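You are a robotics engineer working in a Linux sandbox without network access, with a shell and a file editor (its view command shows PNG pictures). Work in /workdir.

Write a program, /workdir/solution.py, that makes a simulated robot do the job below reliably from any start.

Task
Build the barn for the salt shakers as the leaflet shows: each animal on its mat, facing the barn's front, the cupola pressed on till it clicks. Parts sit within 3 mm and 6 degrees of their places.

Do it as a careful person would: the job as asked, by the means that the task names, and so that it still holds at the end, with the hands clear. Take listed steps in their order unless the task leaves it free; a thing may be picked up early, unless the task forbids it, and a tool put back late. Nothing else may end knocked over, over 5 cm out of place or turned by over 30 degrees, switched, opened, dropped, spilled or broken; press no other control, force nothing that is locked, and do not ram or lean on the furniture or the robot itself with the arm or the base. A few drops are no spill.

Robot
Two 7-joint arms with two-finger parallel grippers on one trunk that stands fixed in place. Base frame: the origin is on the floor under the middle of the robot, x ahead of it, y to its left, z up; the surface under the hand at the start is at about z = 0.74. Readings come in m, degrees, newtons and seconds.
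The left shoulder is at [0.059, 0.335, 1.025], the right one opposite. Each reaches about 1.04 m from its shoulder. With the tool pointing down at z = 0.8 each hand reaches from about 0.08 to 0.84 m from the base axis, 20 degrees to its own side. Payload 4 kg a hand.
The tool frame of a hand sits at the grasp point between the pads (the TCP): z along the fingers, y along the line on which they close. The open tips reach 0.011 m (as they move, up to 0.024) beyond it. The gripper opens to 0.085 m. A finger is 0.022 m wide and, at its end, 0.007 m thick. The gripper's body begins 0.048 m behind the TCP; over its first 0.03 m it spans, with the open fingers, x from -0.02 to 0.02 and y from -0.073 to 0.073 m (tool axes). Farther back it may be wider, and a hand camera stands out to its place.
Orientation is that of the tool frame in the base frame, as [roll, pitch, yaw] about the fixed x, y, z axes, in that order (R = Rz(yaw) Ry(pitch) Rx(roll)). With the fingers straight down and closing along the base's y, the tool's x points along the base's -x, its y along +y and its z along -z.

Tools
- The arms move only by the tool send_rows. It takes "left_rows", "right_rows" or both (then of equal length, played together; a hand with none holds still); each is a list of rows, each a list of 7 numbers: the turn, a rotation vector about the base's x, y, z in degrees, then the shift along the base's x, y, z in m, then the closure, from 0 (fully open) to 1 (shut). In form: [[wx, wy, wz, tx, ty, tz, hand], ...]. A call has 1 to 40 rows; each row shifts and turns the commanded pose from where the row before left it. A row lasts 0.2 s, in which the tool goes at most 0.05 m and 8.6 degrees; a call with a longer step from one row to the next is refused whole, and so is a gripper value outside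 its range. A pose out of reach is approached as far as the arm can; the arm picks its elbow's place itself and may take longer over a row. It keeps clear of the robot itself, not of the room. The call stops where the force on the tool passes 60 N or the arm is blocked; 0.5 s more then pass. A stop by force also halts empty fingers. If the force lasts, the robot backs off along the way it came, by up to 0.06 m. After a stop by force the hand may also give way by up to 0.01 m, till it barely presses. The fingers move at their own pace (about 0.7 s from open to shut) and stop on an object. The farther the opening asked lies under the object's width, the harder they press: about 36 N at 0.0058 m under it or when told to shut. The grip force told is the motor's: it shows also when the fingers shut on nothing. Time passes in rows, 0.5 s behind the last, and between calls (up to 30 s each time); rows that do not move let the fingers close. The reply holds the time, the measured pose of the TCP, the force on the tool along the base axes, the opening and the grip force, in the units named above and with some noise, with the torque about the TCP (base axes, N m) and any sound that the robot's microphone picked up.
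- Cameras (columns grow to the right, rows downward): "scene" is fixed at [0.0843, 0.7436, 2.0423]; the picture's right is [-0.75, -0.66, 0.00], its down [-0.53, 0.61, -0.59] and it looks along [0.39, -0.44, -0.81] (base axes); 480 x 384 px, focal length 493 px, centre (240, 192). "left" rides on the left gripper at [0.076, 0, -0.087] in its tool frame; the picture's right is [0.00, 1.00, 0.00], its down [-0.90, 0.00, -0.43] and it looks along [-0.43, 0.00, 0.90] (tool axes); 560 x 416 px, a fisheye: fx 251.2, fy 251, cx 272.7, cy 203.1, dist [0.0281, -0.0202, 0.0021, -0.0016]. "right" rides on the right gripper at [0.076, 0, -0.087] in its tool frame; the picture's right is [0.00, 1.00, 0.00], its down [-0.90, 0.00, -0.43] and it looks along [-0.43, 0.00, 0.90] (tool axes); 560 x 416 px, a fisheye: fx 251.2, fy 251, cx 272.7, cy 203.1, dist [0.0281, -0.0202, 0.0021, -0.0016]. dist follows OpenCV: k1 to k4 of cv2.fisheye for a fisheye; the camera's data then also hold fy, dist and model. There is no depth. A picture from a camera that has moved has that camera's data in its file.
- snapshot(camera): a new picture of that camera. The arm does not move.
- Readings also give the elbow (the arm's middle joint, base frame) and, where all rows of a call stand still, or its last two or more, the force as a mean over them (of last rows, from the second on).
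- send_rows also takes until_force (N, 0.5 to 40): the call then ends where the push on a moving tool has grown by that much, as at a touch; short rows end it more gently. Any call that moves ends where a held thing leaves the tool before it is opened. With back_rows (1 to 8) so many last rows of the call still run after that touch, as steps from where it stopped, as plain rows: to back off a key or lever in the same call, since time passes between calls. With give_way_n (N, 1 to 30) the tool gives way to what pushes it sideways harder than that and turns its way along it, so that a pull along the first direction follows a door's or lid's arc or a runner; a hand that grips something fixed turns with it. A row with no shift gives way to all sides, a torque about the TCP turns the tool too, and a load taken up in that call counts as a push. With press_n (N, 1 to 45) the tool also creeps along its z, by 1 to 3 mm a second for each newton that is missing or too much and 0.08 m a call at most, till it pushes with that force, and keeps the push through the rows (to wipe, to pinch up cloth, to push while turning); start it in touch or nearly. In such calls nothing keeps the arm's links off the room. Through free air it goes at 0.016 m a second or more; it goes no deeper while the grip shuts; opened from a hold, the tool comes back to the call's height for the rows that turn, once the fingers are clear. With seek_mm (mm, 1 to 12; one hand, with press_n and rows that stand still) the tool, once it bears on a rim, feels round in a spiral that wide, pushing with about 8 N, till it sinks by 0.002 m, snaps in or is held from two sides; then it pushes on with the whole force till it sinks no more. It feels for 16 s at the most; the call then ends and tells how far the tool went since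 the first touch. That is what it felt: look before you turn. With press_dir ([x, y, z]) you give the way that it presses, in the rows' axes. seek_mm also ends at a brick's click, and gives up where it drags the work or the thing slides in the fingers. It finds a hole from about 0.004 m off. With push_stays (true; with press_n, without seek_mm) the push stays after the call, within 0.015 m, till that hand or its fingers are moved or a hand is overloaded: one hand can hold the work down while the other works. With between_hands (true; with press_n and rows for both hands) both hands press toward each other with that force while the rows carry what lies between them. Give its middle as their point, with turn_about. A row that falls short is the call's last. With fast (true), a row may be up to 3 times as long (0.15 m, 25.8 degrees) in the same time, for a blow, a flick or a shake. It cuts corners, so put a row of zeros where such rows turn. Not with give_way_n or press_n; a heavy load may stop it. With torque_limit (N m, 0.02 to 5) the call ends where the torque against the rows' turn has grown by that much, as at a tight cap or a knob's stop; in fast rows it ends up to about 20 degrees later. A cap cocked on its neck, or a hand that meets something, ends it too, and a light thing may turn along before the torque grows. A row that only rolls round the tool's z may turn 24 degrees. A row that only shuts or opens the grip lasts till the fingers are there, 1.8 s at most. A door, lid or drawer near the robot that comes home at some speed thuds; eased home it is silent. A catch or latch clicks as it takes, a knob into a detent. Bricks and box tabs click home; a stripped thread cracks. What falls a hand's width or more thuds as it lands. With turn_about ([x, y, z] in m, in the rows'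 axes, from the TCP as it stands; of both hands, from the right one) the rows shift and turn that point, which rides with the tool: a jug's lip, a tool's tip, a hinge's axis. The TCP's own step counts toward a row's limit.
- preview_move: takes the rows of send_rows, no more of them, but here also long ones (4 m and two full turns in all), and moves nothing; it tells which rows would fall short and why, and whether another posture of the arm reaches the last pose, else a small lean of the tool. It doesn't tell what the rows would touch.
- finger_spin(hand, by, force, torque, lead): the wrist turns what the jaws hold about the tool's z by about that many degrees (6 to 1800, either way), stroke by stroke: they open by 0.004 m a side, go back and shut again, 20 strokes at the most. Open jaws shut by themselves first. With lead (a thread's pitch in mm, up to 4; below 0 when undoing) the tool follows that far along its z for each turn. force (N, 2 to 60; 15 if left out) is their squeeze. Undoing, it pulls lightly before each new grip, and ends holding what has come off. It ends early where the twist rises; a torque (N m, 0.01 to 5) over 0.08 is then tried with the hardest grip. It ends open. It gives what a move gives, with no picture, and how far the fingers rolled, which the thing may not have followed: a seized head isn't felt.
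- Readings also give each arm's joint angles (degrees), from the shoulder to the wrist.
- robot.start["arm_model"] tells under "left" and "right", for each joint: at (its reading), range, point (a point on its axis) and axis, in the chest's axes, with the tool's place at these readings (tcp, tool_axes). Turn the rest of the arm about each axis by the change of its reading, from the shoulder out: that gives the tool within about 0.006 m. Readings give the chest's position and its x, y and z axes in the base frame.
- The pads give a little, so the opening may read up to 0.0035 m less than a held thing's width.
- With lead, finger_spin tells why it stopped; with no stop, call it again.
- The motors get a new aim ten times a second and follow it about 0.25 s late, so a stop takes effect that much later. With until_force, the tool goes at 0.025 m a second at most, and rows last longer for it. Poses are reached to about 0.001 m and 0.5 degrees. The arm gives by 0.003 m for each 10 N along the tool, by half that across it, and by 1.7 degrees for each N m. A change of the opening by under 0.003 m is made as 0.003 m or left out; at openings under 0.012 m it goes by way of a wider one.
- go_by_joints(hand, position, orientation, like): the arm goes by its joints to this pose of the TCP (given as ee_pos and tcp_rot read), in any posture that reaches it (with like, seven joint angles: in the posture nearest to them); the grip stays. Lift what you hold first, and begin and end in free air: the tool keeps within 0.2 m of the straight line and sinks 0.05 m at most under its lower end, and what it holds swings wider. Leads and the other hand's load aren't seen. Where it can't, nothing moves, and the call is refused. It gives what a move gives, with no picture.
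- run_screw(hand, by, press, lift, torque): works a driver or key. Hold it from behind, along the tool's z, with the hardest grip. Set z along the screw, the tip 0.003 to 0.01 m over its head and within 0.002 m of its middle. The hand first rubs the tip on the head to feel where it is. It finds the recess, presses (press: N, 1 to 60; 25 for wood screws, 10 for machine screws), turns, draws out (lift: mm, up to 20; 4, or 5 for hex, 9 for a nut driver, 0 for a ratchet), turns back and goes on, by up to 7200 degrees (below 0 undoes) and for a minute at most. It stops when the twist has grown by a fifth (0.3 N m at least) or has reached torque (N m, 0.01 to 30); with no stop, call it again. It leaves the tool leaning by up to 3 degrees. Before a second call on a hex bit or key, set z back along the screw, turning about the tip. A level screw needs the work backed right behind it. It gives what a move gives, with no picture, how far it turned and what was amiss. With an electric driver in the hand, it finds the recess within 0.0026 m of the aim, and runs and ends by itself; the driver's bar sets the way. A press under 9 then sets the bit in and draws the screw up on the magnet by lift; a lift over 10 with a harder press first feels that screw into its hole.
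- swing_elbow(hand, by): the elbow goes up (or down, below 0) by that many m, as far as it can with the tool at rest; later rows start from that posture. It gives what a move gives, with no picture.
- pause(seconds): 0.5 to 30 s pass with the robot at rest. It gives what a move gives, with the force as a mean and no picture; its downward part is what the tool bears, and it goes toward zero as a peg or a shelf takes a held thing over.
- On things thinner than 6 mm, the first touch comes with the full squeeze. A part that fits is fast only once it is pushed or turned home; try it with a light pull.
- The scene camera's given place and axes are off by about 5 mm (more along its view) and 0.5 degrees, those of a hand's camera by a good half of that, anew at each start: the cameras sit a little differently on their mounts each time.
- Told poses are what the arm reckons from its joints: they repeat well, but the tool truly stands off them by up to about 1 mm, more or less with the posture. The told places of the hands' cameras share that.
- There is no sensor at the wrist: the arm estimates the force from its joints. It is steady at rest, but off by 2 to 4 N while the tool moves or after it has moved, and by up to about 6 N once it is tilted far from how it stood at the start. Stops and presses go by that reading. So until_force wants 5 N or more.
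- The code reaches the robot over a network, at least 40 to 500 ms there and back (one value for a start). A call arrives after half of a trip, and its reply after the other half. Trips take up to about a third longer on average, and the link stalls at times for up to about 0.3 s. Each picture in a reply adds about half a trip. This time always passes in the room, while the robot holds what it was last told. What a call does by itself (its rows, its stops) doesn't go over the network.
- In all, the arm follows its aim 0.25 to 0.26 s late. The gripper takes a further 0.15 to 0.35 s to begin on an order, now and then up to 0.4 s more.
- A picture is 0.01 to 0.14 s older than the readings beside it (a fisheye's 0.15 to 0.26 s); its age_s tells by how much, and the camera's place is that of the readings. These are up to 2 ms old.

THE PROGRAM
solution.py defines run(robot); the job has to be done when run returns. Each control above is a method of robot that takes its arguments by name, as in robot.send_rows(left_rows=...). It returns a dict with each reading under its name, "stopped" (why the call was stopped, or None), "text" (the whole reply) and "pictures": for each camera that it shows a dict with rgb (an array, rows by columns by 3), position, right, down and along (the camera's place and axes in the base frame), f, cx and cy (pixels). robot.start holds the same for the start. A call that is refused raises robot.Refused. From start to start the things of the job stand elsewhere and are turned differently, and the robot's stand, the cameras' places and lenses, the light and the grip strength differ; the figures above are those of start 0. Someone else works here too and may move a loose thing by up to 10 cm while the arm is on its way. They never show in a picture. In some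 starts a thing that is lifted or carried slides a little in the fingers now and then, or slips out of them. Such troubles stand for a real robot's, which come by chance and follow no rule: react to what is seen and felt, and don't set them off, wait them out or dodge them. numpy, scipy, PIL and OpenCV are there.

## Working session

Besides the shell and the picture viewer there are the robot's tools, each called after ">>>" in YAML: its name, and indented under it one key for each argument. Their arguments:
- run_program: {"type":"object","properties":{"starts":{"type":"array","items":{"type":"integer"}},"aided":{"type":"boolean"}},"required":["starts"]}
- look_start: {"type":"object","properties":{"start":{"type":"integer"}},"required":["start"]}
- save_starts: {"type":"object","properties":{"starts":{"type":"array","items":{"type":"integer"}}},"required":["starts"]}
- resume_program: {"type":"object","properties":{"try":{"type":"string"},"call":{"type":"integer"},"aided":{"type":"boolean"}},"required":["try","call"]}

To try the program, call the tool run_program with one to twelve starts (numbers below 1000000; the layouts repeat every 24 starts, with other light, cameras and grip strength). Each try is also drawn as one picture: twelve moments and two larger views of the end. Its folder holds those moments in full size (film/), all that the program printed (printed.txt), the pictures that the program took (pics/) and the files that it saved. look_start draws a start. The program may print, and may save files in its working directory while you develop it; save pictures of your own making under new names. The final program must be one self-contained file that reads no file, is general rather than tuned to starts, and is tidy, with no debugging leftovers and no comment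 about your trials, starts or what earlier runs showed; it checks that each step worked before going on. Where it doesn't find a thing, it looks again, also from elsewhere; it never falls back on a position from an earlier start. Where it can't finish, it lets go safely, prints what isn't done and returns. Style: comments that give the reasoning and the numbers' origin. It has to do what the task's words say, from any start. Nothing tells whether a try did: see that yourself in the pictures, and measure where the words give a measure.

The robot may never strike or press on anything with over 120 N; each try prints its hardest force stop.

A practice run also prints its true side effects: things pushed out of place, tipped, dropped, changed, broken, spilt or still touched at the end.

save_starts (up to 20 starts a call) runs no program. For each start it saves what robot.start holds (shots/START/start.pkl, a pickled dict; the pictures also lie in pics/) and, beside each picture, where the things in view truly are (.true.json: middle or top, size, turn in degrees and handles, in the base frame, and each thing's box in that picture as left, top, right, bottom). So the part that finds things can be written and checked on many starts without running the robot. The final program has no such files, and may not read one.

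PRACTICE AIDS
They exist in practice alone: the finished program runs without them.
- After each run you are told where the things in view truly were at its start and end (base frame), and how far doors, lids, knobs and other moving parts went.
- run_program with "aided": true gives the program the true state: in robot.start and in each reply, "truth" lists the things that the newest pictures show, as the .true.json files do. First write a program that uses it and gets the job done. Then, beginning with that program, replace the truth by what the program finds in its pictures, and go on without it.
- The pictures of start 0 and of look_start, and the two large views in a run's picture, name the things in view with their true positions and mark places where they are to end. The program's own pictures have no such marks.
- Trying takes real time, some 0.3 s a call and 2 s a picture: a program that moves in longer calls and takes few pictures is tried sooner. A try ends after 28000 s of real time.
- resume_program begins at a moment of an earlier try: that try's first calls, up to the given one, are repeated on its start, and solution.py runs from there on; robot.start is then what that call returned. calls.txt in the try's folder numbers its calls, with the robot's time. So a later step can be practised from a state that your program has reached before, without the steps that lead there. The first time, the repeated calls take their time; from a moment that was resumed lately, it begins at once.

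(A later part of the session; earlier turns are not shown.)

```bash
cd /workdir; sed -n 290,531p src/h_handling.py
```

```text
                raise Missing(name, f"let the fingers close to {hand.width:.0f} mm, not to {grasp.width:.0f}")
        except Setback:
            hand.open_to(way.opening)
            hand.send([*between(hand.aim, ready, 5, 2), *between(ready, outside, 12, 4)])
            raise
        hand.load, hand.grasp = name, grasp._replace(tool=frame(apply(inv(thing), hand.pose[:3, 3]), grasp.tool[:3, :3]))

    def take(self, name, hand, grasp):
        self.grip(name, lambda: self.scene.poses[name], hand, grasp, self.approach(name, hand, grasp))
        support = self.scene.supports[name]
        self.scene.remove(name)
        # The heaviest part weighs 5 N; one that takes 20 is caught on something.
        if hand.feel(between(hand.aim, raised(hand.aim, CLEAR), 4, 2), force=20):
            self.release(hand, support)
            raise Missing(name, "did not come up")

    def measure_load(self, hand, pictures, support):
        """Find how the load sits in the fingers, in which it may have slid down or swung; tell whether it was seen."""
        name, tool, skin = hand.load, hand.pose, SHAPES[hand.load].skin(2.5)

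        def gaps(T):
            """How far each point of the load is from either pad."""
            return np.array([pad.outside(apply(inv(tool) @ T, skin)) for pad in gripper(round(hand.width)).solids[:2]])
        if hand.grasp.felt:     # held by so little, it could not slide and stay
            freedom, slips = IN_PINCH, [(swing, 0) for swing in sorted(range(-90, 91, 15), key=abs)]
        else:
            freedom = IN_FLAT_GRIP if name not in SMALL and hand.width < 35 else IN_HAND
            slips = [*itertools.product((0, -15, 15, -35, 35, -55, 55, -80, 80), (0, 8)), (0, 15)]
        touched = np.mean([skin[gap < gap.min() + 1].mean(0) for gap in gaps(tool @ hand.held)], axis=0)
        pivot = tool @ pose(*apply(hand.held, touched))
        guesses = [raised(pivot @ pose(pitch=swing) @ inv(pivot) @ tool @ hand.held, -slide) for swing, slide in slips]
        seen, T = self.measure(name, guesses, pictures, support, freedom, pivot, lambda T: gaps(T).min(1).max() < 3)
        # The fingers prove that it is there, and in the hand's shadow its presence can be as low as 0.25.
        if seen > 0.3:
            hand.grasp = hand.grasp._replace(tool=inv(T) @ tool)
        return seen > 0.3

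    def hand_over(self):
        name, plan, goal, *_ = self.errand
        giver, taker = plan.hand, plan.then.hand

        def where():
            return giver.pose @ giver.held

        def way_in():
            """None if the thing has slid or swung so far in the giver's fingers that the plan no longer fits."""
            return within(giver.grasp.tool, plan.grasp.tool, 12, 15) and access(
                name, where(), plan.then.grasp, Room(bare_hand(giver.pose, giver.width))) or None
        self.rest(taker)
        if not way_in():
            plan = Carry(self.hands, name, where(), [goal()], self.scene.room(), holder=giver).relayed(list(self.scene.spots(60)))
            if plan is None:
                self.hitches = max(self.hitches, RETRIES)       # trying that again would change nothing
                raise Setback(f"the {name} sits so in the fingers that the other hand cannot take it")
            self.errand = self.errand._replace(plan=plan)
        self.travel(giver, plan.meeting @ inv(giver.held))
        way = way_in()
        if way:
            self.travel(taker, where() @ plan.then.grasp.tool @ pose(z=-way.retreat), way.opening)
            # If a glare hides it, it is taken as the giver has felt it.
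            self.measure_load(giver, [self.picture(hand) for hand in (giver, taker)], None)
            way = way_in()
        if not way:
            raise Setback(f"the {name} has shifted in the fingers")
        self.grip(name, where, taker, plan.then.grasp, way)
        self.let_go(giver, giver.grasp._replace(up=None), Room(bare_hand(taker.pose, taker.width)))
        self.rest(giver)

    def line_up(self, hand, goal, support):
        """Hold the load over its goal, as both cameras see it. Returns the tool's pose for the goal."""
        name = hand.load
        self.travel(hand, hover(name, goal(), self.scene.room()) @ inv(hand.held))
        for _ in range(4):
            before = goal() @ inv(hand.held)
            later = hand.body(before) + hand.body(before @ pose(z=-70), OPEN) + hand.body(before @ pose(z=-120), OPEN)
            if not self.measure_load(hand, self.both_views(hand, self.loads(), later), support) and support:
                raise Setback(f"the {name} is not to be seen in the fingers")
            tool = goal() @ inv(hand.held)
            if not Room(self.scene.things()).clears(bare_hand(tool, hand.width), -0.5):       # the table is met by feel
                raise Setback(f"the {name} has swung so far in the fingers that they would knock something")
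            hand.move(raised(tool, HOVER), 3)
            # A small correction is made to within the arm's 0.5 mm; a larger one is looked at again.
            if within(before, tool, 4, 4) or not support:
                return tool
        raise Setback(f"the {name} does not stay put in the fingers")

    def lower(self, hand, tool, support):
        """Let the load down into its place; tell whether it got there. The arm gives by 0.3 mm for each
        newton, so aiming 1.5 too deep seats a tab with 5 N. An animal would only be pushed askew by that."""
        name, low = hand.load, raised(tool, CLEAR - 2)
        hand.feel([*between(hand.aim, low, 4, 2), *between(low, raised(tool, -0.5 if name in ANIMALS else -1.5), 2, 2)], force=8)
        # A tab or stem that catches on its hole's rim stops up to 13 too high.
        if SEATED < hand.pose[2, 3] - tool[2, 3] < 14 and support and name not in ANIMALS:
            hand.press(12, seek_mm=3)
        return -4 < hand.pose[2, 3] - tool[2, 3] < SEATED      # deeper than that, it has given way in the fingers

    def let_go(self, hand, grasp, room):
        """Open the fingers no more than needed, and draw them back."""
        thing = hand.pose @ hand.held
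        way = access(hand.load, thing, grasp, room) or Access(min(max(grasp.width + 7, 13), OPEN), 0, 70)
        hand.load = None
        hand.open_to(way.opening)
        free = shifted(hand.aim, (thing @ grasp.ready() - thing @ grasp.tool)[:3, 3])
        hand.follow([*between(hand.aim, free, 4, 2), *between(free, free @ pose(z=-way.retreat), 10, 2)])

    def release(self, hand, support):
        room = self.scene.room()
        self.scene.add(hand.load, hand.pose @ hand.held, support)
        self.let_go(hand, hand.grasp, room)

    def place(self, hand, goal, support):
        name = hand.load
        self.rest(self.other(hand))
        for _ in range(3):
            tool = self.line_up(hand, goal, support)
            try:
                if self.lower(hand, tool, support):
                    if support:         # someone may have moved that since the last look
                        self.confirm(self.scene.foot(support), [self.picture(hand)], self.loads())
                    return self.release(hand, support)
            finally:
                if hand.load:
                    hand.move(raised(tool, HOVER), 4)
        raise Setback(f"the {name} does not go down into its place")

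    def inspect(self, name, pictures):
        """Measure where a thing has come to rest."""
        guess, support = self.scene.poses[name], self.scene.supports[name]
        if not support:
            rest = max(RESTS[name], key=lambda rest: rest[2, :3] @ guess[2, :3])
            self.scene.move(name, pose(*guess[:2, 3], yaw=heading(guess)) @ rest)
            return self.confirm(name, pictures)
        self.scene.remove(name)
        try:
            seen, T = self.measure(name, [guess, guess @ pose(yaw=180)] if name == "vane" else [guess], pictures, support, AT_REST)
        finally:
            self.scene.add(name, guess, support)
        if seen < THERE:
            raise Missing(name, "is not to be seen where it was put")
        self.scene.poses[name] = T

    def deliver(self):
        """Take what is held to its place, and see how it stands there."""
        name, plan, goal, support, _ = self.errand
        if plan.then and plan.hand.load:
            self.hand_over()
        hand = (plan.then or plan).hand
        self.place(hand, goal, support)
        self.deliveries[name, support] += 1
        self.tried[name].clear()
        self.inspect(name, self.both_views(hand, [(SHAPES[name], self.scene.poses[name])]))

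    def carry(self, name, goals, support=None, plan=None):
        """Bring a thing to one of some goals."""
        plan = plan or self.plan(name, goals())
        if plan is None:
            raise Missing(name, "has no grasp that takes it to its place")
        origin = None if self.scene.fallen(name) else (self.scene.mark(name), self.scene.supports[name])
        self.errand, self.hitches = Errand(name, plan, lambda: goals()[plan.goal], support, origin), 0
        self.take(name, plan.hand, plan.grasp)
        self.deliver()

    def set_down(self, hand):
        """Put a load down as it hangs in the fingers: on free table, or where it is if the hand gets to none."""
        name, room = hand.load, Room(self.scene.things())
        x0, y0, _ = apply(hand.aim @ hand.held, SHAPES[name].middle)
        drop = bounds(hand.body(hand.aim)[:3])[0][2] - TABLE_Z
        tools = (shifted(hand.aim, (x - x0, y - y0, HOVER - drop))
                 for _, x, y in sorted(self.scene.spots(40), key=lambda spot: spot[0] + math.hypot(spot[1] - x0, spot[2] - y0) / 100))
        self.rest(self.other(hand))
        for tool in itertools.islice((T for T in tools if hand.arm.ease(T) > 0.2 and room.clears(hand.body(T, OPEN) + hand.body(T), 25)), 3):
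            try:
                self.travel(hand, tool)
                break
            except Missing:
                raise
            except Setback:
                continue
        drop = bounds(hand.body(hand.aim)[:3])[0][2] - TABLE_Z
        hand.feel(between(hand.aim, raised(hand.aim, -drop - 3), 4, 2))
        self.release(hand, None)

    def shove(self, name):
        """Push a thing to where it has more room or is nearer, and find it there. Tell whether there was a way to."""
        scene, old = self.scene, self.scene.poses[name]
        hand, start, shift = next(sweeps(self.hands, scene, name), (None,) * 3)
        if hand is None:
            return False
        self.rest(self.other(hand))
        self.travel(hand, raised(start, 70), 0)
        self.confirm(name, [self.picture(hand)])
        start = shifted(start, (scene.poses[name] - old)[:3, 3])
        hand.move(raised(start, 70), 8)
        hand.feel(between(hand.aim, raised(start, -SKIM - 1), 3, 2))
        if hand.pose[2, 3] < start[2, 3] + 2:
            hand.send([raised(hand.aim, SKIM)])
            start = hand.aim
            hand.feel(between(start, shifted(start, shift), 4, 2), force=10)
            scene.move(name, shifted(scene.poses[name], (hand.aim - start)[:3, 3] * (1, 1, 0)))
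            hand.send([shifted(hand.aim, -4 * unit(shift))])
        hand.move(raised(hand.aim, 70), 8)
        self.find(name)
        return True

    def withdraw(self, hand):
        """Take an empty hand home from wherever it is; among things, it rises before it opens."""
        if not self.scene.room().clears(bare_hand(hand.aim, OPEN), 15):
            start = hand.arm.coordinates(hand.aim)
            hand.send(hand.arm.leg(start, start + (0, 0, 70, 0, 0, 0), 15))
        try:
            self.rest(hand)
        except Setback:
            hand.rise()
            hand.aim = hand.pose
            if hand.aim[2, 3] < hand.arm.home[2, 3] - 60:
                raise
            hand.unfold()

    def recover(self, setback):
        """Learn how things stand after a setback, and get the hands empty: at the load's goal, if that can be done."""
        missing = isinstance(setback, Missing)
        if missing and setback.last is not None:
            self.scene.add(setback.name, setback.last)
        self.link.call("pause", seconds=1)
        for hand in self.hands:
            hand.aim = hand.pose
            hand.check_load()
            if not hand.load:
                self.withdraw(hand)
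        if missing and all(hand.load != setback.name for hand in self.hands):
            self.find(setback.name)
        self.hitches += 1
        holder = next((hand for hand in self.hands if hand.load), None)
        if holder is None:
            return
        name, _, _, _, origin = self.errand
        if self.hitches > RETRIES + (2 if origin else 0):
            self.set_down(holder)
            raise Missing(name, "had to be put down")
        if self.hitches > RETRIES:      # back where it came from, it can be taken anew
            self.errand = Errand(name, Plan(0, holder, holder.grasp, 0), *origin, origin)
        self.deliver()
```

```bash
cd /workdir; cat src/f_grasps.py; cat dev/mock.py
```

```text
# ----------------------------------------------------------------------------
# Grasps, in each thing's own frame.
# ----------------------------------------------------------------------------

FEEL_FROM = 8       # a felt grasp is approached to this height, and from there straight down


class Grasp(collections.namedtuple("Grasp", "tool width cost up settled", defaults=(None, None))):
    """The tool's pose with the fingers shut on a width. A felt grasp takes a thing by so little that its depth
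    is found by touch; `up` is the way out of it. One that tips the thing as it closes turns into `settled`."""

    @property
    def felt(self):
        return self.up is not None

    def ready(self, rise=FEEL_FROM):
        return shifted(self.tool, rise * self.up) if self.felt else self.tool


FROM_ABOVE, ALL_ROUND = range(-90, 91, 15), range(-180, 180, 20)


def bites(centre, width, past, turns=(0,), sides=(0,), leans=FROM_ABOVE, cost=0):
    """Grasps whose fingertips go `past` a centre, closing along y turned by `turns` and tipped by `sides`."""
    return [Grasp(pose(*centre, turn, roll=side) @ pose(pitch=-lean) @ pose(yaw=flip) @ DOWN @ pose(z=past - tip_reach(width)),
                  width, cost + abs(side) / 40 + abs(lean) / 300)
            for turn, side, lean, flip in itertools.product(turns, sides, leans, (0, 180))]


def pinches(top, width, depth, leans, cost=0):
    """Felt grasps that close along x, with the pads' lowest edge at a depth under the level frame `top`
    and the middle of what they touch right under it. The pads' ends are flat to 7.9 either side;
    as they lean, that middle moves out to their low corner."""
    grasps = []
    for lean, flip in itertools.product(leans, (90, -90)):
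        tips = top @ pose(z=-depth, roll=lean) @ pose(y=7.9 * np.sign(lean))
        tips = shifted(tips, -top[:3, 1] * (inv(top) @ tips)[1, 3] * max(1 - abs(lean) / (4.5 * depth), 0))
        grasps.append(Grasp(tips @ pose(yaw=flip) @ DOWN @ pose(z=-tip_reach(width)), width, cost + abs(lean) / 60, top[:3, 2]))
    return grasps


def plate_bites(offsets, heights, thickness):
    """Bites on a plate's faces, with the fingertips down to one of some heights: the first is the firmest."""
    return [grasp for x in offsets for rank, z in enumerate(heights)
            for grasp in bites((x, 0, z + 7), thickness, 7, cost=abs(x) / 100 + 0.3 * rank)]


def tipping_bites(offsets, z, top, thickness):
    """Bites that tip a plate about its foot, as its slots allow, which gains 7 of reach for each degree.
    Tipped about any other line, it would jerk the loose rack and topple its neighbours."""
    return [Grasp(pose(roll=side) @ bite.tool, thickness + 2 * top * math.sin(math.radians(abs(side))),
                  bite.cost + 0.6 + abs(side) / 6, settled=bite)
            for bite in plate_bites(offsets, (z,), thickness) for side in (-10, -6, 6, 10)]


def vane_pinches(roll):
    """The lying vane's collar is 6.2 over the table. Pads that keep to the stem's side of it leave the arrow free
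    for the other hand. Where something stands in their way, the collar's other side or the arrow's ends have to do."""
    return (pinches(pose(z=-5.5, roll=-roll), 12, 6.4, (-8, 0, 8))
            + pinches(pose(z=1, roll=-roll), 12, 5.8, (-32, -20, 20, 32), cost=0.3)
            + pinches(pose(z=5.5, roll=-roll), 12, 4.9, (-8, 0, 8), cost=0.6)
            + pinches(pose(z=ARROW_Z, roll=-roll), 52.2, 2.4, (-10, 0, 10), cost=1.4))


VANE_ROLL = 100         # it lies on its collar and the edge of its arrow
GRASPS = {
    # The base has nothing to hold but the 74.2 between two slots; the fingers go 6.4 into them.
    BASE: [grasp for x in (0, -STALL, STALL) for grasp in
           pinches(pose(x), 74.2, 6.3, range(-36, 37, 6), cost=1.5 * abs(x) / STALL)],
    BACK_WALL: plate_bites((0, -30, 30, -60, 60, -90, 90), (56, 68), 8) + tipping_bites((0, -30, 30, -60, 60), 68, 89, 8),
    END_WALL: plate_bites((0, -18, 18), (62, 72), 8),
    DIVIDER: plate_bites((0, -14, 14), (22, 35), 8),
    # A gate's faces leave the fingers little room beside the animal. By its ends it is taken from the front, away from the walls.
    GATE: plate_bites((0, -19, 19, -23, 23), (6, 17), 6) + bites((0, -7, 15), 67.6, 9, turns=(90,), leans=(*FROM_ABOVE, -7, 7, -11, 11)),
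    GABLE: plate_bites((0,), (72, 82), 6) + tipping_bites((0,), 82, 108.5, 6),
    RAIL: plate_bites((0, -12, 12, -16, 16, -68, 68), (3, 9), 6),
    LOFT: bites((0, 0, 13), 10, 10, turns=(90,)) + bites((0, 0, 16), 10, 8, turns=(90,), cost=0.3)
    + bites((0, 0, 16), 40, 8, cost=0.9),
    ROOF: bites((0, 0, 130), 32, 10, turns=(90,)) + bites((0, 0, 133), 32, 7, turns=(0, 90), cost=0.2)
    + bites((0, 0, 135), 32, 5, turns=(0, 90), cost=0.5),
    # The knuckles stand 32 proud of the pads and the walls only 37 from a mat's middle: outer animals go by the head.
    COW: bites((0, 5, 30.2), 29.5, 12, turns=(90,)) + bites((0, -17.9, 46.4), 23.7, 5, sides=(18,))
    + bites((0, -17.9, 46.4), 23.7, 9, sides=(18,), cost=-0.2),
    PIG: bites((0, 2, 22.8), 30, 15, turns=(90,)) + bites((0, 2, 22.8), 30, 7, turns=(90,), cost=0.3),
    RABBIT: bites((0, -5.7, 66), 19.6, 15, turns=(90,)) + bites((0, -5.7, 66), 19.6, 7, turns=(90,), cost=0.3)
    + bites((0, -7.5, 59), 5.8, 8, sides=(-15,), cost=0.8),
    HEN: bites((0, -12.8, 54.6), 15.8, 15, turns=(90,)) + bites((0, -12.8, 54.6), 15.8, 7, turns=(90,), cost=0.3),
    OWL: bites((0, 2.5, 27.4), 40.4, 13, turns=(90,)) + bites((0, 2.5, 27.4), 40.4, 5, turns=(90,), cost=0.3)
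    + bites((0, 0, 50), 34.7, 3, turns=(90, 60, 120), cost=0.8),
    CUPOLA: bites((0, 0, 23), 32, 16, turns=range(0, 180, 30)),
    # Lying, the vane is taken by its collar; standing, by its stem with the arrow between the pads, or else by the arrow.
    VANE: vane_pinches(VANE_ROLL) + vane_pinches(-VANE_ROLL) + bites((0, 0, 13), 5.4, 5) + bites((-15, 0, ARROW_Z), 3, 8, cost=1.5)
    + bites((-19, 0, ARROW_Z), 3, 6, cost=1.7) + bites((17, 0, ARROW_Z), 3, 7, cost=2),
}


def edge_pinches(spots, thickness):
    """A plate that lies flat is taken by two opposite edges, at spots (x, z, width, turn from the plate's x)."""
    return [grasp for (x, z, width, turn), side in itertools.product(spots, (1, -1)) for grasp in
            pinches(pose(x, side * thickness / 2, z, roll=-90 * side) @ pose(yaw=turn), width, thickness, (-20, 0, 20))]


def rim_bites(spots, thickness):
    """A plate that leans on something is taken by whichever edge stands free, at spots (x, z)."""
    return [grasp for x, z in spots for grasp in bites((x, 0, z), thickness, 6, leans=ALL_ROUND, cost=0.5)]


def clasps(shape, centre):
    """Bites from all sides on a rounded thing, wherever the pads meet it at nearly opposite points."""
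    grasps, skin = [], shape.skin(2.5)
    for bite in bites(centre, OPEN, 6, range(0, 180, 45), range(-60, 91, 30), ALL_ROUND):
        tips = bite.tool @ pose(z=tip_reach(OPEN))
        points = apply(inv(tips), skin)
        points = points[(np.abs(points[:, 0]) < 11) & (points[:, 2] < 0)]
        low, high = points[:, 1].min(), points[:, 1].max()
        a, b = points[points[:, 1] < low + 1].mean(0), points[points[:, 1] > high - 1].mean(0)
        askew, width = angle(b - a, (0, 1, 0)), high - low
        # Within 15 degrees the pads hold even if their friction is only 0.3.
        if askew < 15 and width < 72 and max(a[2], b[2]) < -2:
            grasps.append(Grasp(tips @ pose(y=(low + high) / 2, z=-tip_reach(width)), width, 0.5 + askew / 15))
    return grasps


@functools.lru_cache(maxsize=None)
def spare_grasps(shape):
    """More grasps, for a thing that has fallen. Plates wider than the hand have only their tabs to pinch."""
    if shape in (*ANIMALS.values(), CUPOLA):
        return clasps(shape, shape.skin(2.5).mean(0))
    return {
        BACK_WALL: edge_pinches([(x, -13, 30, 0) for x in (-STALL, STALL)], 8)
        + rim_bites([(-116, 45), (116, 45), (0, 12), (0, 77)], 8),
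        END_WALL: edge_pinches([(0, z, 72, 0) for z in (30, 45)], 8) + rim_bites([(-24, 45), (24, 45), (0, 4)], 8),
        DIVIDER: edge_pinches([(0, z, 72, 0) for z in (12, 25)], 8) + rim_bites([(-24, 25), (24, 25), (0, 4)], 8),
        GATE: edge_pinches([(0, 12, 67.6, 0), (-27, 14, 28, 90), (27, 14, 28, 90)], 6) + rim_bites([(-22, 14), (22, 14), (0, 2)], 6),
        GABLE: edge_pinches([(x, -13, 30, 0) for x in (-50, 50)], 6) + rim_bites([(-70, 35), (70, 35), (0, 12)], 6),
        RAIL: edge_pinches([(x, 11, 22, 90) for x in (0, -77, 77)], 6) + rim_bites([(-73, 11), (73, 11), (0, 8)], 6),
        LOFT: [grasp for x, y in ((-126, 0), (126, 0), (0, -39), (0, 39)) for grasp in
               bites((x, y, -6), LOFT_THICK, 6, sides=(90,), leans=ALL_ROUND, cost=-1.5)],
        ROOF: [grasp for x in (-EAVE_X, EAVE_X) for y in (-36, 0, 36) for grasp in
               bites((x, y, 6), 16, 3, turns=(90,), leans=ALL_ROUND, cost=0.5)],
        VANE: rim_bites([(-20, ARROW_Z), (18, ARROW_Z)], 3),
    }.get(shape, [])


# ----------------------------------------------------------------------------
# The choice of hand and grasp.
# ----------------------------------------------------------------------------

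Access = collections.namedtuple("Access", "opening margin retreat")
# A hand's share of a carry: it takes the thing to the goal with this index, or to a meeting, where it hands it over.
Plan = collections.namedtuple("Plan", "cost hand grasp goal meeting then", defaults=(None, None))

CLEAR = 16          # lifted by this, a part's tabs (10) are well out of their slots
HOVER = 26          # and from this height they still clear them after a slide in the fingers
LEAST_GAP = 1.5     # three times what a close look errs by


def bare_hand(tool, width):
    return [(gripper(round(width)), tool), (WRIST, tool)]


def access(name, T, grasp, room):
    """How the fingers best get to and from a grasp on a thing at T, or None: their opening, the
    least gap on the way, and how far back along the tool the hand is free to open fully."""
    tool, itself = T @ grasp.ready(), Room([] if name == "base" else [(SHAPES[name], T)])

    def hand(width, back):
        return bare_hand(tool @ pose(z=-back), width)
    # Shut to within 2 of the thing on either side, the fingers must not have met another part of it yet.
    if not (itself.clears(hand(grasp.width + 4, 0), 1) and room.clears(hand(grasp.width, 0), 0)):
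        return None
    margin, opening = 0, None
    # Under 13 the gripper would open by way of a wider opening. The base's slots leave 1 of play a side.
    for width in (grasp.width + 2.1,) if name == "base" else np.clip(grasp.width + np.array([7, 10, 14, 20]), 13, OPEN):
        way = [part for back in (0, 8, 18, 30, 45) for part in hand(width, back)]
        least = itself.gap(way, room.gap(way, 8))
        if least > margin:
            margin, opening = least, width
    retreat = next((back for back in (70, 90, 120) if opening and room.clears(hand(OPEN, back), 15)), None)
    return Access(opening, margin, retreat) if retreat else None


def tightness(way, least=LEAST_GAP):
    return (max(7 - way.margin, 0) / 4) ** 2 if way and way.margin > least else math.inf


def effort(arm, tool):
    """What speaks against working with the tool there: little ease, or much lean."""
    lean = angle(tool[:3, 2], (0, 0, -1))
    if lean > 66 or arm.ease(tool) < 0:
        return math.inf
    ease = min(arm.ease(tool), arm.ease(raised(tool, 30)), arm.ease(tool @ pose(z=-70)) + 0.1)
    return 1 - ease + (lean / 50) ** 2 if ease >= 0 else math.inf


def hover(name, goal, room):
    """Where a thing waits over its goal: a little to one side if it would else brush past a neighbour."""
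    def clearance(T):
        return room.gap([(SHAPES[name], T)], 5.5)
    return max((raised(goal, HOVER) @ pose(x, y) for x, y in ((0, 0), (0, -7), (7, 0), (-7, 0), (0, 7))), key=clearance)


class Carry:
    """The ways to carry a thing from its start to one of some goals. A holder has it in its fingers already."""

    def __init__(self, hands, name, start, goals, room, grasps=None, holder=None, least=LEAST_GAP):
        self.hands, self.name, self.start, self.goals, self.room, self.holder = hands, name, start, goals, room, holder
        self.grasps = ([holder.grasp._replace(up=None)] if holder else []) + (grasps or GRASPS[SHAPES[name]])
        self.tightness = functools.lru_cache(maxsize=None)(lambda index, number: tightness(
            access(name, start if number is None else goals[number], self.grasps[index], room), least))

    def takings(self):
        """(cost, grasp's index, hand) wherever a hand reaches a grasp at the start."""
        if self.holder:
            yield 0, 0, self.holder
            return
        for (index, grasp), hand in itertools.product(enumerate(self.grasps), self.hands):
            tool = self.start @ grasp.tool
            cost = grasp.cost + effort(hand.arm, tool)
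            if cost < math.inf:
                # Stretched farther than 815, an arm may be blocked when it tries to raise the base's 5 N.
                yield cost + 4 * (self.name == "base" and norm((tool[:3, 3] - hand.arm.shoulder)[:2]) > 815), index, hand

    def passable(self, hand, grasp, start, end):
        body = functools.partial(hand.body, width=grasp.width, load=(SHAPES[self.name], inv(grasp.tool)))
        return hand.arm.route(start @ grasp.tool, end @ grasp.tool, body, self.room, LOADED_GAP) is not None

    def putting(self, hand, grasp, goal):
        """What speaks against putting the thing there. The base also sweeps much of the table as it turns."""
        cost = effort(hand.arm, goal @ grasp.tool)
        if cost < math.inf and self.name == "base":
            cost += abs(hand.arm.turn(self.start @ grasp.tool, goal @ grasp.tool)) / 150
        return cost

    def direct(self):
        """The best plan for one hand, or None."""
        options = [(cost + self.putting(hand, self.grasps[index], goal), index, number, hand)
                   for cost, index, hand in self.takings() for number, goal in enumerate(self.goals)]
        best, plan = math.inf, None
        for cost, index, number, hand in sorted(options, key=lambda option: option[0]):
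            if cost >= best:
                break
            cost += self.tightness(index, None)
            if cost < best and cost + self.tightness(index, number) < best and self.passable(
                    hand, self.grasps[index], raised(self.start, CLEAR), hover(self.name, self.goals[number], self.room)):
                best = cost + self.tightness(index, number)
                plan = Plan(best, hand, self.grasps[index], number)
        return plan

    def relayed(self, spots):
        """A plan in which one hand picks the thing up and the other takes it over above one of some spots, or None."""
        puttings = [(grasp.cost + effort(hand.arm, goal @ grasp.tool), index, number, hand)
                    for index, grasp in enumerate(self.grasps) if not (grasp.felt or grasp.settled)
                    for number, goal in enumerate(self.goals) for hand in self.hands]

        def best(options, tight):
            reached = sorted((option for option in options if option[0] < math.inf), key=lambda option: option[0])
            rated = ((option[0] + tight(*option[1:-1]), *option[1:]) for option in reached[:400])
            return list(itertools.islice((option for option in rated if option[0] < math.inf), 80))
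        pairs = []
        for (taking, first, giver), (putting, second, number, taker) in itertools.product(
                best(self.takings(), lambda index: self.tightness(index, None)), best(puttings, self.tightness)):
            # The wrists need some 65 degrees between them; beyond 125 the tools would have to lean too far.
            spread = angle(self.grasps[first].tool[:3, 2], self.grasps[second].tool[:3, 2])
            if giver is not taker and 65 < spread < 125:
                pairs.append((taking + putting + (spread / 70) ** 2, first, second, number, giver, taker))
        crowding = functools.lru_cache(maxsize=None)(lambda i, j: self.crowding(self.grasps[i], self.grasps[j]))
        roomy = ((cost + crowding(first, second), first, second, *rest)
                 for cost, first, second, *rest in sorted(pairs, key=lambda pair: pair[0])[:600])
        roomy = itertools.islice((pair for pair in roomy if pair[0] < math.inf), 40)
        for cost, first, second, number, giver, taker in sorted(roomy, key=lambda pair: pair[0]):
            plan = Plan(cost, giver, self.grasps[first], number, None, Plan(cost, taker, self.grasps[second], number))
            meeting = self.meeting(plan, spots)
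            if meeting is not None:
                return plan._replace(meeting=meeting)
        return None

    def crowding(self, given, taken):
        """What speaks against both hands holding the thing at once: one has to get in, and the other out."""
        cost = tightness(access(self.name, np.eye(4), taken, Room(bare_hand(given.tool, given.width))))
        if cost == math.inf:
            return cost
        return cost + tightness(access(self.name, np.eye(4), given._replace(up=None), Room(bare_hand(taken.tool, taken.width))))

    def meeting(self, plan, spots):
        """The thing's pose for a handover: low over free table, with each hand coming down from its own side."""
        shares, shape = (plan, plan.then), SHAPES[self.name]
        a, b = (share.grasp.tool[:3, 2] for share in shares)
        up, leftward = -unit(a + b), plan.hand.arm.sign * unit(b - a)
        square = inv(frame(shape.middle, np.c_[np.cross(leftward, up), leftward, up]))
        options = []
        for yaw, pitch, roll in itertools.product((0, -30, 30, -60, 60), (0, -25), (0, -20, 20)):
            turned = pose(yaw=yaw, pitch=pitch, roll=roll) @ square
            lowest = TABLE_Z - apply(turned, shape.corners)[:, 2].min()
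            for (crowded, x, y), high in itertools.product(spots, (70, 140, 230)):
                T = shifted(turned, (x, y, lowest + high))
                cost = crowded / 2 + high / 150 + effort(plan.hand.arm, T @ plan.grasp.tool)
                if cost < math.inf:
                    options.append((cost + effort(plan.then.hand.arm, T @ plan.then.grasp.tool), len(options), T))
        for _, _, T in sorted(option for option in options if option[0] < math.inf)[:150]:
            there, back = ([share.hand.body(T @ share.grasp.tool @ pose(z=-by), OPEN) for share in shares] for by in (0, 70))
            # Drawn back, each hand has to get straight up past the other one.
            ups = [[(part, raised(U, up)) for part, U in body[:2] for up in (40, 80, 120, 160)] for body in back]
            if (self.room.clears([(shape, T), *there[0], *there[1], *back[0], *back[1]], LOADED_GAP)
                    and all(Room(there[i][2:]).clears(there[1 - i], 40) and Room(there[i]).clears(ups[1 - i], 5) for i in (0, 1))
                    and self.passable(plan.hand, plan.grasp, raised(self.start, CLEAR), T)
                    and self.passable(plan.then.hand, plan.then.grasp, T, hover(self.name, self.goals[plan.goal], self.room))):
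                return T
        return None
"kinematic mock with perfect vision: tests the planning alone. usage: python dev/mock.py layouts..."
exec(open('/workdir/dev/lab.py').read())
import traceback
class Fake:
    class Refused(Exception): pass
    def __init__(s,n):
        st=pickle.load(open(f'/workdir/shots/{n}/start.pkl','rb')); s.start={k:v for k,v in st.items() if k!='pictures'}; s.r=dict(s.start); s.T={}; s.t=0; s.calls=0; s.w={}
        for h in('left','right'): s.T[h]=pose(*np.array(st[h+'_ee_pos'])*1000,*st[h+'_tcp_rot'][::-1])
    def upd(s,h):
        T=s.T[h]; s.r=dict(s.r); s.r[h+'_ee_pos']=T[:3,3]/1000; s.r[h+'_tcp_rot']=Rotation.from_matrix(T[:3,:3]).as_euler('xyz',degrees=True)
        s.r[h+'_joint angles']=Arm(h).joints(T)
    def pause(s,seconds): return s.r
    def go_by_joints(s,hand,position,orientation,like):
        s.T[hand]=pose(*np.array(position)*1000,*orientation[::-1]); s.upd(hand); s.r['stopped']=None; s.r['text']=''; return s.r
    def send_rows(s,left_rows=None,right_rows=None,until_force=None,**kw):
        h='left' if left_rows else 'right'; s.calls+=1; s.t+=0.7
        for r in left_rows or right_rows:
            assert norm(r[3:6])<=0.05 and norm(r[:3])<=8.6,r
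            s.T[h]=frame(s.T[h][:3,3]+np.array(r[3:6])*1000,spin(r[:3])@s.T[h][:3,:3]); s.t+=max(.2,norm(r[3:6])/.025 if until_force else 0)
        s.upd(h); s.r[h+'_width']=s.w.get(h,0)/1000 if r[6]==1 else OPEN*(1-r[6])/1000; s.r['stopped']=None; s.r['text']='heard: snap'
        if r[6]<1: s.w[h]=0
        return s.r
TB='-t' in sys.argv
class Pic:
    def __init__(s,cam): s.camera=cam; s.riders=[]
class M(Builder):
    def survey(s):
        for h in s.hands: h.unfold()
        o=layout(s.n)
        if s.n in LEAF: o['leaflet']=pose(*LEAF[s.n][:2],746,LEAF[s.n][2],roll=-30)
        for k in RESTS:
            if k in o: s.scene.enter(k,pose(*o[k][:2,3],yaw=heading(o[k]))@RESTS[k][0])
        s.scene.refit=s.scene.shows=lambda *a,**k:True
    def picture(s,hand,shot=None): s.pics+=1; return Pic(hand.pose@hand.mount)
    def measure(s,name,guesses,pictures,*a):
        if len(pictures)<2: s.log.append('ONEVIEW')
        return 0.9,guesses[0]
    def lower(s,hand,tool,support): hand.feel(between(hand.aim,tool,2,2)); return True
    def grip(s,name,where,hand,grasp,way):
        old=hand.feel; oo=hand.open_to
        def open_to(w): s.link.robot.w[hand.side]=(grasp.settled or grasp).width; oo(w)
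        hand.open_to=open_to
        if grasp.felt:
            g=where()@grasp.tool; up=where()[:3,:3]@grasp.up; hand.feel=lambda path,force=7:old([T for T in path if (T-g)[:3,3]@up>=-.5],force)
        super().grip(name,where,hand,grasp,way); hand.__dict__.pop('feel',None); del hand.open_to; s.way=way
    def recover(s,e):
        if TB: traceback.print_exception(e)
        s.nrec=getattr(s,'nrec',0)+1; s.log.append('RECOVER %s: %s'%(s.job,e))
        if s.nrec<int(os.environ.get('REC',0)): return super().recover(e)
        pickle.dump((s.scene.__dict__|dict(refit=None,shows=None),[(h.aim,h.load,h.grasp and tuple(h.grasp),h.width) for h in s.hands]),open(f'/workdir/v/fail{s.n}.pkl','wb')); raise RuntimeError('%s: %s'%(s.job,e))
    def carry(s,name,goals,support=None,plan=None):
        start=s.scene.poses[name]; t=time.time(); room=s.scene.room([name]); super().carry(name,goals,support,plan); p=s.errand.plan; g=goals()[p.goal]
        q=p.then or p; w1=access(name,start,p.grasp,room); w2=access(name,g,q.grasp,room); tip=lambda p:apply(p.grasp.tool,(0,0,tip_reach(p.grasp.width))).round()
        lean=lambda T,p:angle((T@p.grasp.tool)[:3,2],(0,0,-1))
        s.log.append('%-14s %s tip%s w%.0f lean %2.0f/%2.0f ease %.1f/%.1f margin %.1f/%.1f cost %.1f to %s'%(name,p.hand.side[0],tip(p),p.grasp.width,lean(start,p),lean(g,q),p.hand.arm.ease(start@p.grasp.tool),q.hand.arm.ease(g@q.grasp.tool),w1.margin,w2.margin,p.cost,xyy(g).round()))
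        if p.then: s.log.append('   RELAY tip%s at %s leans %.0f/%.0f ease %.1f/%.1f margin %.1f'%(tip(q),p.meeting[:3,3].round(),lean(p.meeting,p),lean(p.meeting,q),*(x.hand.arm.ease(p.meeting@x.grasp.tool) for x in (p,q)),s.way.margin))
        s.costs.append((round(p.cost,1),name+'*'*bool(p.then)))
LEAF={0:(790,440,-80),12:(795,437,-93),1:(900,360,-90),3:(790,400,-90),4:(850,400,-85),8:(760,500,-90),16:(748,400,-87)}
def make(n):
    b=M(Fake(n)); b.n=n; b.log=[]; b.costs=[]; b.pics=0; return b
if __name__=='__main__':
  V='-v' in sys.argv; import io
  for n in [int(a) for a in sys.argv[1:] if a[0]!='-']:
    b=make(n); f=b.link.robot; t=time.time(); res='OK'
    try:
        with contextlib.redirect_stdout(io.StringIO()): b.build()
    except RuntimeError as e: res='FAIL %s'%e
    except Exception: res=traceback.format_exc()
    if V: print('\n'.join(b.log))
    print(n,res,'base',xyy(b.scene.poses.get('base',I4)).round(),'moves',len(b.costs),'oneview',b.log.count('ONEVIEW'),'sim %.0fs calls %d pics %d cpu %.0fs'%(f.t,f.calls,b.pics,time.time()-t),[(float(c),k) for c,k in sorted(b.costs)[-3:] if c>2],flush=True)
    pickle.dump(b.scene.poses,open(f'/workdir/v/end{n}.pkl','wb'))
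```

```bash
cd /workdir; cat src/e_arm.py; cat dev/bp.sh; cat dev/basepath.py
```

```text
# ----------------------------------------------------------------------------
# The arms: what they reach, how they get round things, and the calls that move them.
# ----------------------------------------------------------------------------


class Setback(Exception):
    """Something went wrong that a new look and another try may put right."""


class Missing(Setback):
    """A thing is not where it was thought to be. `last` is its last known pose, if it is not in the scene."""

    def __init__(self, name, why, last=None):
        super().__init__(f"the {name} {why}")
        self.name, self.last = name, last


class Lost(Exception):
    """A part is not on the table any more, as far as all searching can tell."""


DOWN = pose(pitch=180)      # a tool that points down, with its camera on the robot's side
REACH = 731                 # shoulder to wrist; 735 would be the stretched arm
CRUISE_GAP = 20             # kept on the way: errors of a far look (3) and of a fast row (5), with room to spare
LOADED_GAP = 28             # and room for a load to slide down in the fingers
NARROW_GAP = 11             # those errors alone, for where there is no other way
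NEAR_GAP = 3                # kept in slow, straight moves among things that were seen from close by


def coordinates(T, near):
    """Position, lean (a level rotation vector) and yaw of a tool, with the yaw within half a turn of `near`."""
    axis = np.cross((0, 0, -1), T[:3, 2])
    lean = axis / (norm(axis) + 1e-12) * angle((0, 0, -1), T[:3, 2])
    yaw = heading(spin(-lean) @ T[:3, :3] @ DOWN[:3, :3])
    return np.array([*T[:3, 3], *lean[:2], near + wrap(yaw - near)])


def tool_at(c):
    return frame(c[:3], spin((c[3], c[4], 0))) @ pose(yaw=c[5]) @ DOWN


def cheapest_path(last, price):
    """The path over a lattice from (0, 0, 0) to its node `last`, or None. A step costs its
    length times the price of where it ends, which is at least 1, or None where there is no way."""
    paths, queue = {}, [(0, 0, [(0, 0, 0)])]
    while queue and last not in paths:
        _, cost, path = heapq.heappop(queue)
        if paths.setdefault(path[-1], path) is path:
            for node in itertools.product(*((i - 1, i, i + 1) for i in path[-1])):
                if node not in paths and price(node):
                    total = cost + math.dist(path[-1], node) * price(node)
                    heapq.heappush(queue, (total + math.dist(node, last), total, [*path, node]))
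    return paths.get(last)


class Arm:
    """An arm's geometry, reckoned with the elbow up. The robot swings it outward, which only gives more room."""

    def __init__(self, side):
        self.sign = 1 if side == "left" else -1
        self.shoulder = np.array([59, 335 * self.sign, 1025])
        self.home = pose(370, 490 * self.sign, 1110, 150 * self.sign) @ DOWN     # over the top of anything on the table

    def wrist(self, T):
        """The wrist's centre, from the shoulder."""
        return T[:3, 3] - WRIST_BACK * T[:3, 2] - self.shoulder

    def joints(self, T):
        x, y, z = self.wrist(T)
        span = min(max(math.hypot(x, y, z), 200), UPPER_ARM + FOREARM - 1e-6)
        bearing, rise = math.degrees(math.atan2(y, x)), math.degrees(math.atan2(z, math.hypot(x, y)))
        j2 = 90 - rise - math.degrees(math.acos((UPPER_ARM ** 2 + span ** 2 - FOREARM ** 2) / (2 * UPPER_ARM * span)))
        j4 = math.degrees(math.acos((span ** 2 - UPPER_ARM ** 2 - FOREARM ** 2) / (2 * UPPER_ARM * FOREARM)))
        R = pose(yaw=bearing, pitch=j2 + j4)[:3, :3].T @ T[:3, :3]
        j5, j6, j7 = (math.degrees(math.atan2(*p)) for p in
                      ((R[1, 2], R[0, 2]), (math.hypot(R[0, 2], R[1, 2]), R[2, 2]), (-R[2, 1], R[2, 0])))
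        return [-self.sign * bearing, j2, 0, j4, self.sign * j5, j6, self.sign * j7]

    def ease(self, T):
        """1 for a pose well within all limits, 0 at the edge of one, below 0 beyond it. The joints' ranges are
        cut by what the elbow's outward swing takes; the wrist stays off the trunk and over the table."""
        wrist = self.wrist(T)
        span, (x, y, _) = norm(wrist), wrist + self.shoulder
        if span > REACH:
            return -1
        j5, j6, j7 = self.joints(T)[4:]
        return min(1, (REACH - span) / 50, (span - 280) / 50, (x - 220) / 50, (630 - abs(y)) / 40, (y * self.sign + 260) / 80,
                   (125 - abs(j5)) / 30, (j6 - 10) / 15, (113 - j6) / 10, (j7 + 150) / 25, (172 - j7) / 25)

    def links(self, T):
        j1, j2, _, j4 = self.joints(T)[:4]
        upper = pose(*self.shoulder, -self.sign * j1, j2)
        return list(zip(LINKS, (upper, upper @ pose(z=UPPER_ARM, pitch=j4))))

    def coordinates(self, T, j7=None):
        """A tool's coordinates, with the yaw counted in whole turns as the last joint has to make them."""
        j1, *_, usual = self.joints(T)
        return coordinates(T, self.sign * (180 - j1 - (usual if j7 is None else j7)))

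    def turn(self, start, goal, j7=None):
        """How far the tool has to turn about the upright; the last joint's stops may make that the long way round."""
        return (self.coordinates(goal) - self.coordinates(start, j7))[5]

    def leg(self, a, b, step):
        """Poses between two sets of coordinates, drawn in toward the shoulder where they are out of reach."""
        count = math.ceil(max(norm((b - a)[:3]) / step, (norm((b - a)[3:5]) + abs(b[5] - a[5])) / 8))
        poses = [tool_at(a + (b - a) * (i + 1) / count) for i in range(count)]
        return [shifted(T, self.wrist(T) * min(REACH / norm(self.wrist(T)) - 1, 0)) for T in poses]

    def route(self, start, goal, body, room, cruising, j7=None):
        """The lowest clear way, as three lists of poses: straight up, across, straight down. None if there is none."""
        a, b = self.coordinates(start, j7), self.coordinates(goal)
        rising, sinking = (min(NEAR_GAP, room.gap(body(T), NEAR_GAP + 1) - 1) for T in (start, goal))

        def clear(poses, gap):
            return all(room.clears(body(T), gap) and self.joints(T)[5] < 115 and norm(self.wrist(T)) > 255 for T in poses)
        for level in np.arange(min(a[2], b[2]), max(a[2], b[2]) + 250, 25):
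            top, over = (np.r_[c[:2], max(c[2], level), c[3:]] for c in (a, b))
            up, across, down = self.leg(a, top, 15), self.leg(top, over, 36), self.leg(over, b, 15)
            if clear((up[-1:] or [start]) + across[::-1], cruising) and clear(up, rising) and clear(down, sinking):
                return up, across, down
        return None


class Link:
    """The line to the robot, with its latest readings."""

    def __init__(self, robot):
        self.robot, self.reading = robot, robot.start
        self.clicks = 0

    def call(self, control, **arguments):
        try:
            self.reading = getattr(self.robot, control)(**arguments)
        except self.robot.Refused as refusal:
            raise Setback(f"the robot refused {control}: {refusal}") from None
        self.clicks += any(line.startswith("heard") and ("snap" in line or "click" in line)
                           for line in self.reading["text"].splitlines())
        return self.reading


class Hand:
    """One hand: its commanded pose and opening, its camera, and the thing that it holds."""

    def __init__(self, link, side):
        self.link, self.side, self.arm = link, side, Arm(side)
        self.aim, self.opening = self.pose, OPEN
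        self.mount = MOUNT
        self.load = self.grasp = None       # the name of what it holds, and how

    def read(self, key):
        return self.link.reading[f"{self.side}_{key}"]

    @property
    def pose(self):
        return pose(*np.multiply(self.read("ee_pos"), 1000), *self.read("tcp_rot")[::-1])

    @property
    def width(self):
        return min(1000 * self.read("width"), OPEN)

    @property
    def flipped(self):
        """Whether the wrist has bent through straight to its other side, where its joints' stops are not as reckoned."""
        return self.read("joint angles")[5] < 0

    @property
    def held(self):
        """The load's pose in the tool frame."""
        return inv(self.grasp.tool)

    def body(self, T, width=None, load=None):
        """All that moves with the tool, at a pose of it: as it is now, or with another opening and (shape, pose) load."""
        if width is None:
            width, load = self.width, self.load and (SHAPES[self.load], self.held)
        things = [(gripper(round(width)), T), (WRIST, T), *self.arm.links(T)]
        return [(load[0], T @ load[1]), *things] if load else things

    def detour(self, goal, room):
        """A route on which the load winds round things, and rises only where it cannot. The lattice
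        has steps of 20 and 6 degrees; it reaches 80 beyond the two ends, but not toward the table's near edge."""
        end, turn = goal @ self.held, self.arm.turn(self.aim, goal, self.read("joint angles")[6])
        back = (self.aim @ self.held - end)[:2, 3]
        last = (*(round(-far / 20) for far in back), math.ceil(abs(turn) / 6 + 1e-6))
        low, high = np.minimum(last, 0) - (0, 4, 0), np.maximum(last, 0) + (4, 4, 0)

        def tool(node, level):
            left, steps = 1 - node[2] / last[2], np.subtract(node, last)[:2]
            shift = 20 * steps + left * (back + np.multiply(20, last[:2]))
            return pose(*end[:3, 3] + (*shift, 16 * level - 24), -left * turn) @ pose(*-end[:3, 3]) @ goal

        @functools.lru_cache(maxsize=None)
        def lowest(node):
            """Level 1 is 8 under the goal, and each further one 16 higher."""
            usable = np.all((low <= node) & (node <= high)) and self.arm.ease(tool(node, 1)) >= 0
            return next((level for level in range(1, 15) if room.clears(self.body(tool(node, level)), NARROW_GAP)), None) if usable else None
        nodes = cheapest_path(last, lambda node: lowest(node) and lowest(node) ** 2)
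        if nodes is None:
            return None
        poses = [self.aim, *(tool(node, max(lowest(near) or 1 for near in nodes[max(i - 1, 0):i + 2])) for i, node in enumerate(nodes))]
        across = [T for A, B in zip(poses, poses[1:]) for T in between(A, B, 25, 6)]
        return [], across, [goal] * bool(poses[-1][2, 3] > goal[2, 3])

    def check_load(self, path=()):
        """The thinnest thing held is 3 thick, so fingers that are nearer than 1.2 are empty.
        On a path, the hand goes on for about two rows after it has lost its load."""
        if self.load and self.width < 1.2:
            name, self.load, path = self.load, None, path or [self.pose]
            row = np.argmin([apart(T, self.pose)[0] for T in path])
            raise Missing(name, "has slipped out of the fingers", path[max(row - 2, 0)] @ self.held)

    def send(self, path, **options):
        """Go through poses, one a row, and tell why the move was stopped, or None."""
        closure = min(max(1 - self.opening / OPEN, 0), 1)
        rows = [[*turn_between(A, B), *(B[:3, 3] - A[:3, 3]) / 1000, closure] for A, B in zip([self.aim, *path], path)]
        for first in range(0, len(rows), 40):
            reply = self.link.call("send_rows", **{f"{self.side}_rows": np.array(rows[first:first + 40]).tolist()}, **options)
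            self.aim = self.pose if reply["stopped"] else path[:first + 40][-1]
            if "left the tool" in (reply["stopped"] or ""):
                self.link.call("pause", seconds=1)      # the fingers take 0.7 s to shut
            self.check_load(path)
            if reply["stopped"]:
                return reply["stopped"]
        return None

    def follow(self, path):
        """Go through free air and come to rest; three still rows let the lag run out."""
        goal = path[-1]
        for _ in range(3):
            stopped = self.send([*path, goal, goal, goal])
            if stopped:
                raise Setback(f"the {self.side} hand was stopped: {stopped}")
            off, turned = apart(self.pose, goal)
            if off < 1.6 and turned < 0.8:
                return
            self.aim = self.pose
            if off > 12 or turned > 6:
                break
            path = between(self.aim, goal, 10, 4)
        raise Setback(f"the {self.side} hand stays {off:.0f} mm and {turned:.0f} degrees off its aim")

    def move(self, goal, step=20):
        self.follow(between(self.aim, goal, step, step / 5))

    def feel(self, path, force=7):
        """Go slowly along a straight path until the tool meets something; tell whether it did.
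        The force reading wanders by 2 to 4 N in a move, so less than 7 would stop it for nothing."""
        start, way = self.aim, path[-1][:3, 3] - self.aim[:3, 3]
        if not self.send([*path, path[-1]], until_force=force):
            return False
        # After a touch the commanded pose lies on the path, as far along as the tool got.
        self.aim = shifted(start, way * ((self.pose - start)[:3, 3] @ way) / (way @ way))
        return True

    def press(self, force, **options):
        """Push straight down for three seconds."""
        self.send([self.aim] * 15, press_n=force, press_dir=[0, 0, -1], **options)
        self.aim = self.pose

    def rise(self):
        """Go straight up to the height of the home, or as far as the arm can."""
        self.send(between(self.aim, raised(self.aim, max(self.arm.home[2, 3] - self.aim[2, 3], 1)), 40, 8))

    def unfold(self):
        """Go home by the joints, elbow up. That way is not straight, so the hand has to be high up."""
        home = self.arm.home
        self.link.call("go_by_joints", hand=self.side, position=(home[:3, 3] / 1000).tolist(), like=self.arm.joints(home),
                       orientation=Rotation.from_matrix(home[:3, :3]).as_euler("xyz", degrees=True).tolist())
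        self.aim = self.pose

    def open_to(self, opening):
        """An opening of 0 grips: the fingers stop on what is between them."""
        self.opening = opening
        self.send([self.aim])

    def snapshot(self):
        """The camera's data, and the tool's pose that goes with them."""
        data = self.link.robot.snapshot(camera=self.side)["pictures"][self.side]
        u, _, v = np.linalg.svd(np.c_[data["right"], data["down"], data["along"]])
        return data, frame(1000 * np.array(data["position"]), u @ v) @ inv(MOUNT)

    def picture(self, shot=None):
        data, tool = shot or self.snapshot()
        return Picture(data, tool @ self.mount, [(gripper(round(self.width)), tool)])

    def calibrate(self, shots):
        """Find how the camera sits from the open fingers, which stay put in pictures while all else blurs away."""
        data = {**shots[0][0], "rgb": np.mean([data["rgb"] for data, _ in shots], axis=0)}
        found = fit([(gripper(OPEN), np.eye(4))], DOWN, [Picture(data, DOWN @ MOUNT, [])],
                    freedom=(3, 3, 3, 1, 1, 1), levels=(8, 4, 2, 1))
        self.mount = inv(found.pose) @ DOWN @ MOUNT
cd /workdir; (python dev/basepath.py $(seq 0 2 22) > v/bp_a.txt &  python dev/basepath.py $(seq 1 2 23) > v/bp_b.txt; wait); cat v/bp_a.txt v/bp_b.txt | sort -n
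python - <<'F'
import cv2,numpy as np
ims=[cv2.imread(f'/workdir/v/bp{n}.png')[25:205,20:330] for n in range(24)]
cv2.imwrite('/workdir/v/a.png',np.vstack([np.hstack(ims[i:i+4]) for i in range(0,24,4)]))
F
"how high and over what the base travels. usage: python dev/basepath.py layouts..."
import sys
_a=sys.argv[1:]; sys.argv=sys.argv[:1]
exec(open('/workdir/dev/mock.py').read().split("if __name__")[0])
import io
def go(n):
    b=make(n); paths=[]; t=time.time()
    old=Hand.send
    def send(h,path,**o):
        if h.load=='base': paths.extend((T@h.held,dict(b.scene.poses)) for T in path)
        return old(h,path,**o)
    Hand.send=send
    try:
        b.survey(); o=dict(b.scene.poses); b.lay_base()
    except Exception as e: print(n,'FAIL',repr(e)); return None
    finally: Hand.send=old
    under=set(); risk=0; length=0
    for (T,poses),(U,_) in zip(paths,paths[1:]):
        col=Room([(Shape(box(296,132,(-400,0),RED)),T)]); u={k for k,P in poses.items() if not col.clears([(SHAPES[k],P)],0)}; under|=u
    hs=[T[2,3]-760 for T,_ in paths] or [0]; turn=sum(abs(wrap(heading(U)-heading(T))) for (T,_),(U,_) in zip(paths,paths[1:]))
    print('%2d from %s to %s edge %.0f moves %s high %.0f turn %.0f cpu %.0f over %s'%(n,xyy(o['base'])[[0,1,3]].round(),xyy(b.scene.poses['base'])[[0,1,3]].round(),b.scene.extent[0][0],
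        ','.join(k for _,k in b.costs),max(hs),turn,time.time()-t,sorted(under)),flush=True)
    im=topmap(b.scene.poses,res=4)
    px=lambda p:(int((700-p[1])/4),int((1100-p[0])/4))
    for T,_ in paths[::3]: cv2.polylines(im,[np.int32([px(p) for p in apply(T,[(-148,-66,0),(148,-66,0),(148,66,0),(-148,66,0)])])],True,(255,255,255) if T[2,3]<795 else (0,255,255) if T[2,3]<835 else (0,0,255),1)
    cv2.line(im,px((b.scene.extent[0][0],-600)),px((b.scene.extent[0][0],600)),(0,0,0),1)
    cv2.putText(im,str(n),(5,20),0,.6,(0,0,0),2); cv2.imwrite(f'/workdir/v/bp{n}.png',im)
for n in _a: go(int(n))
```

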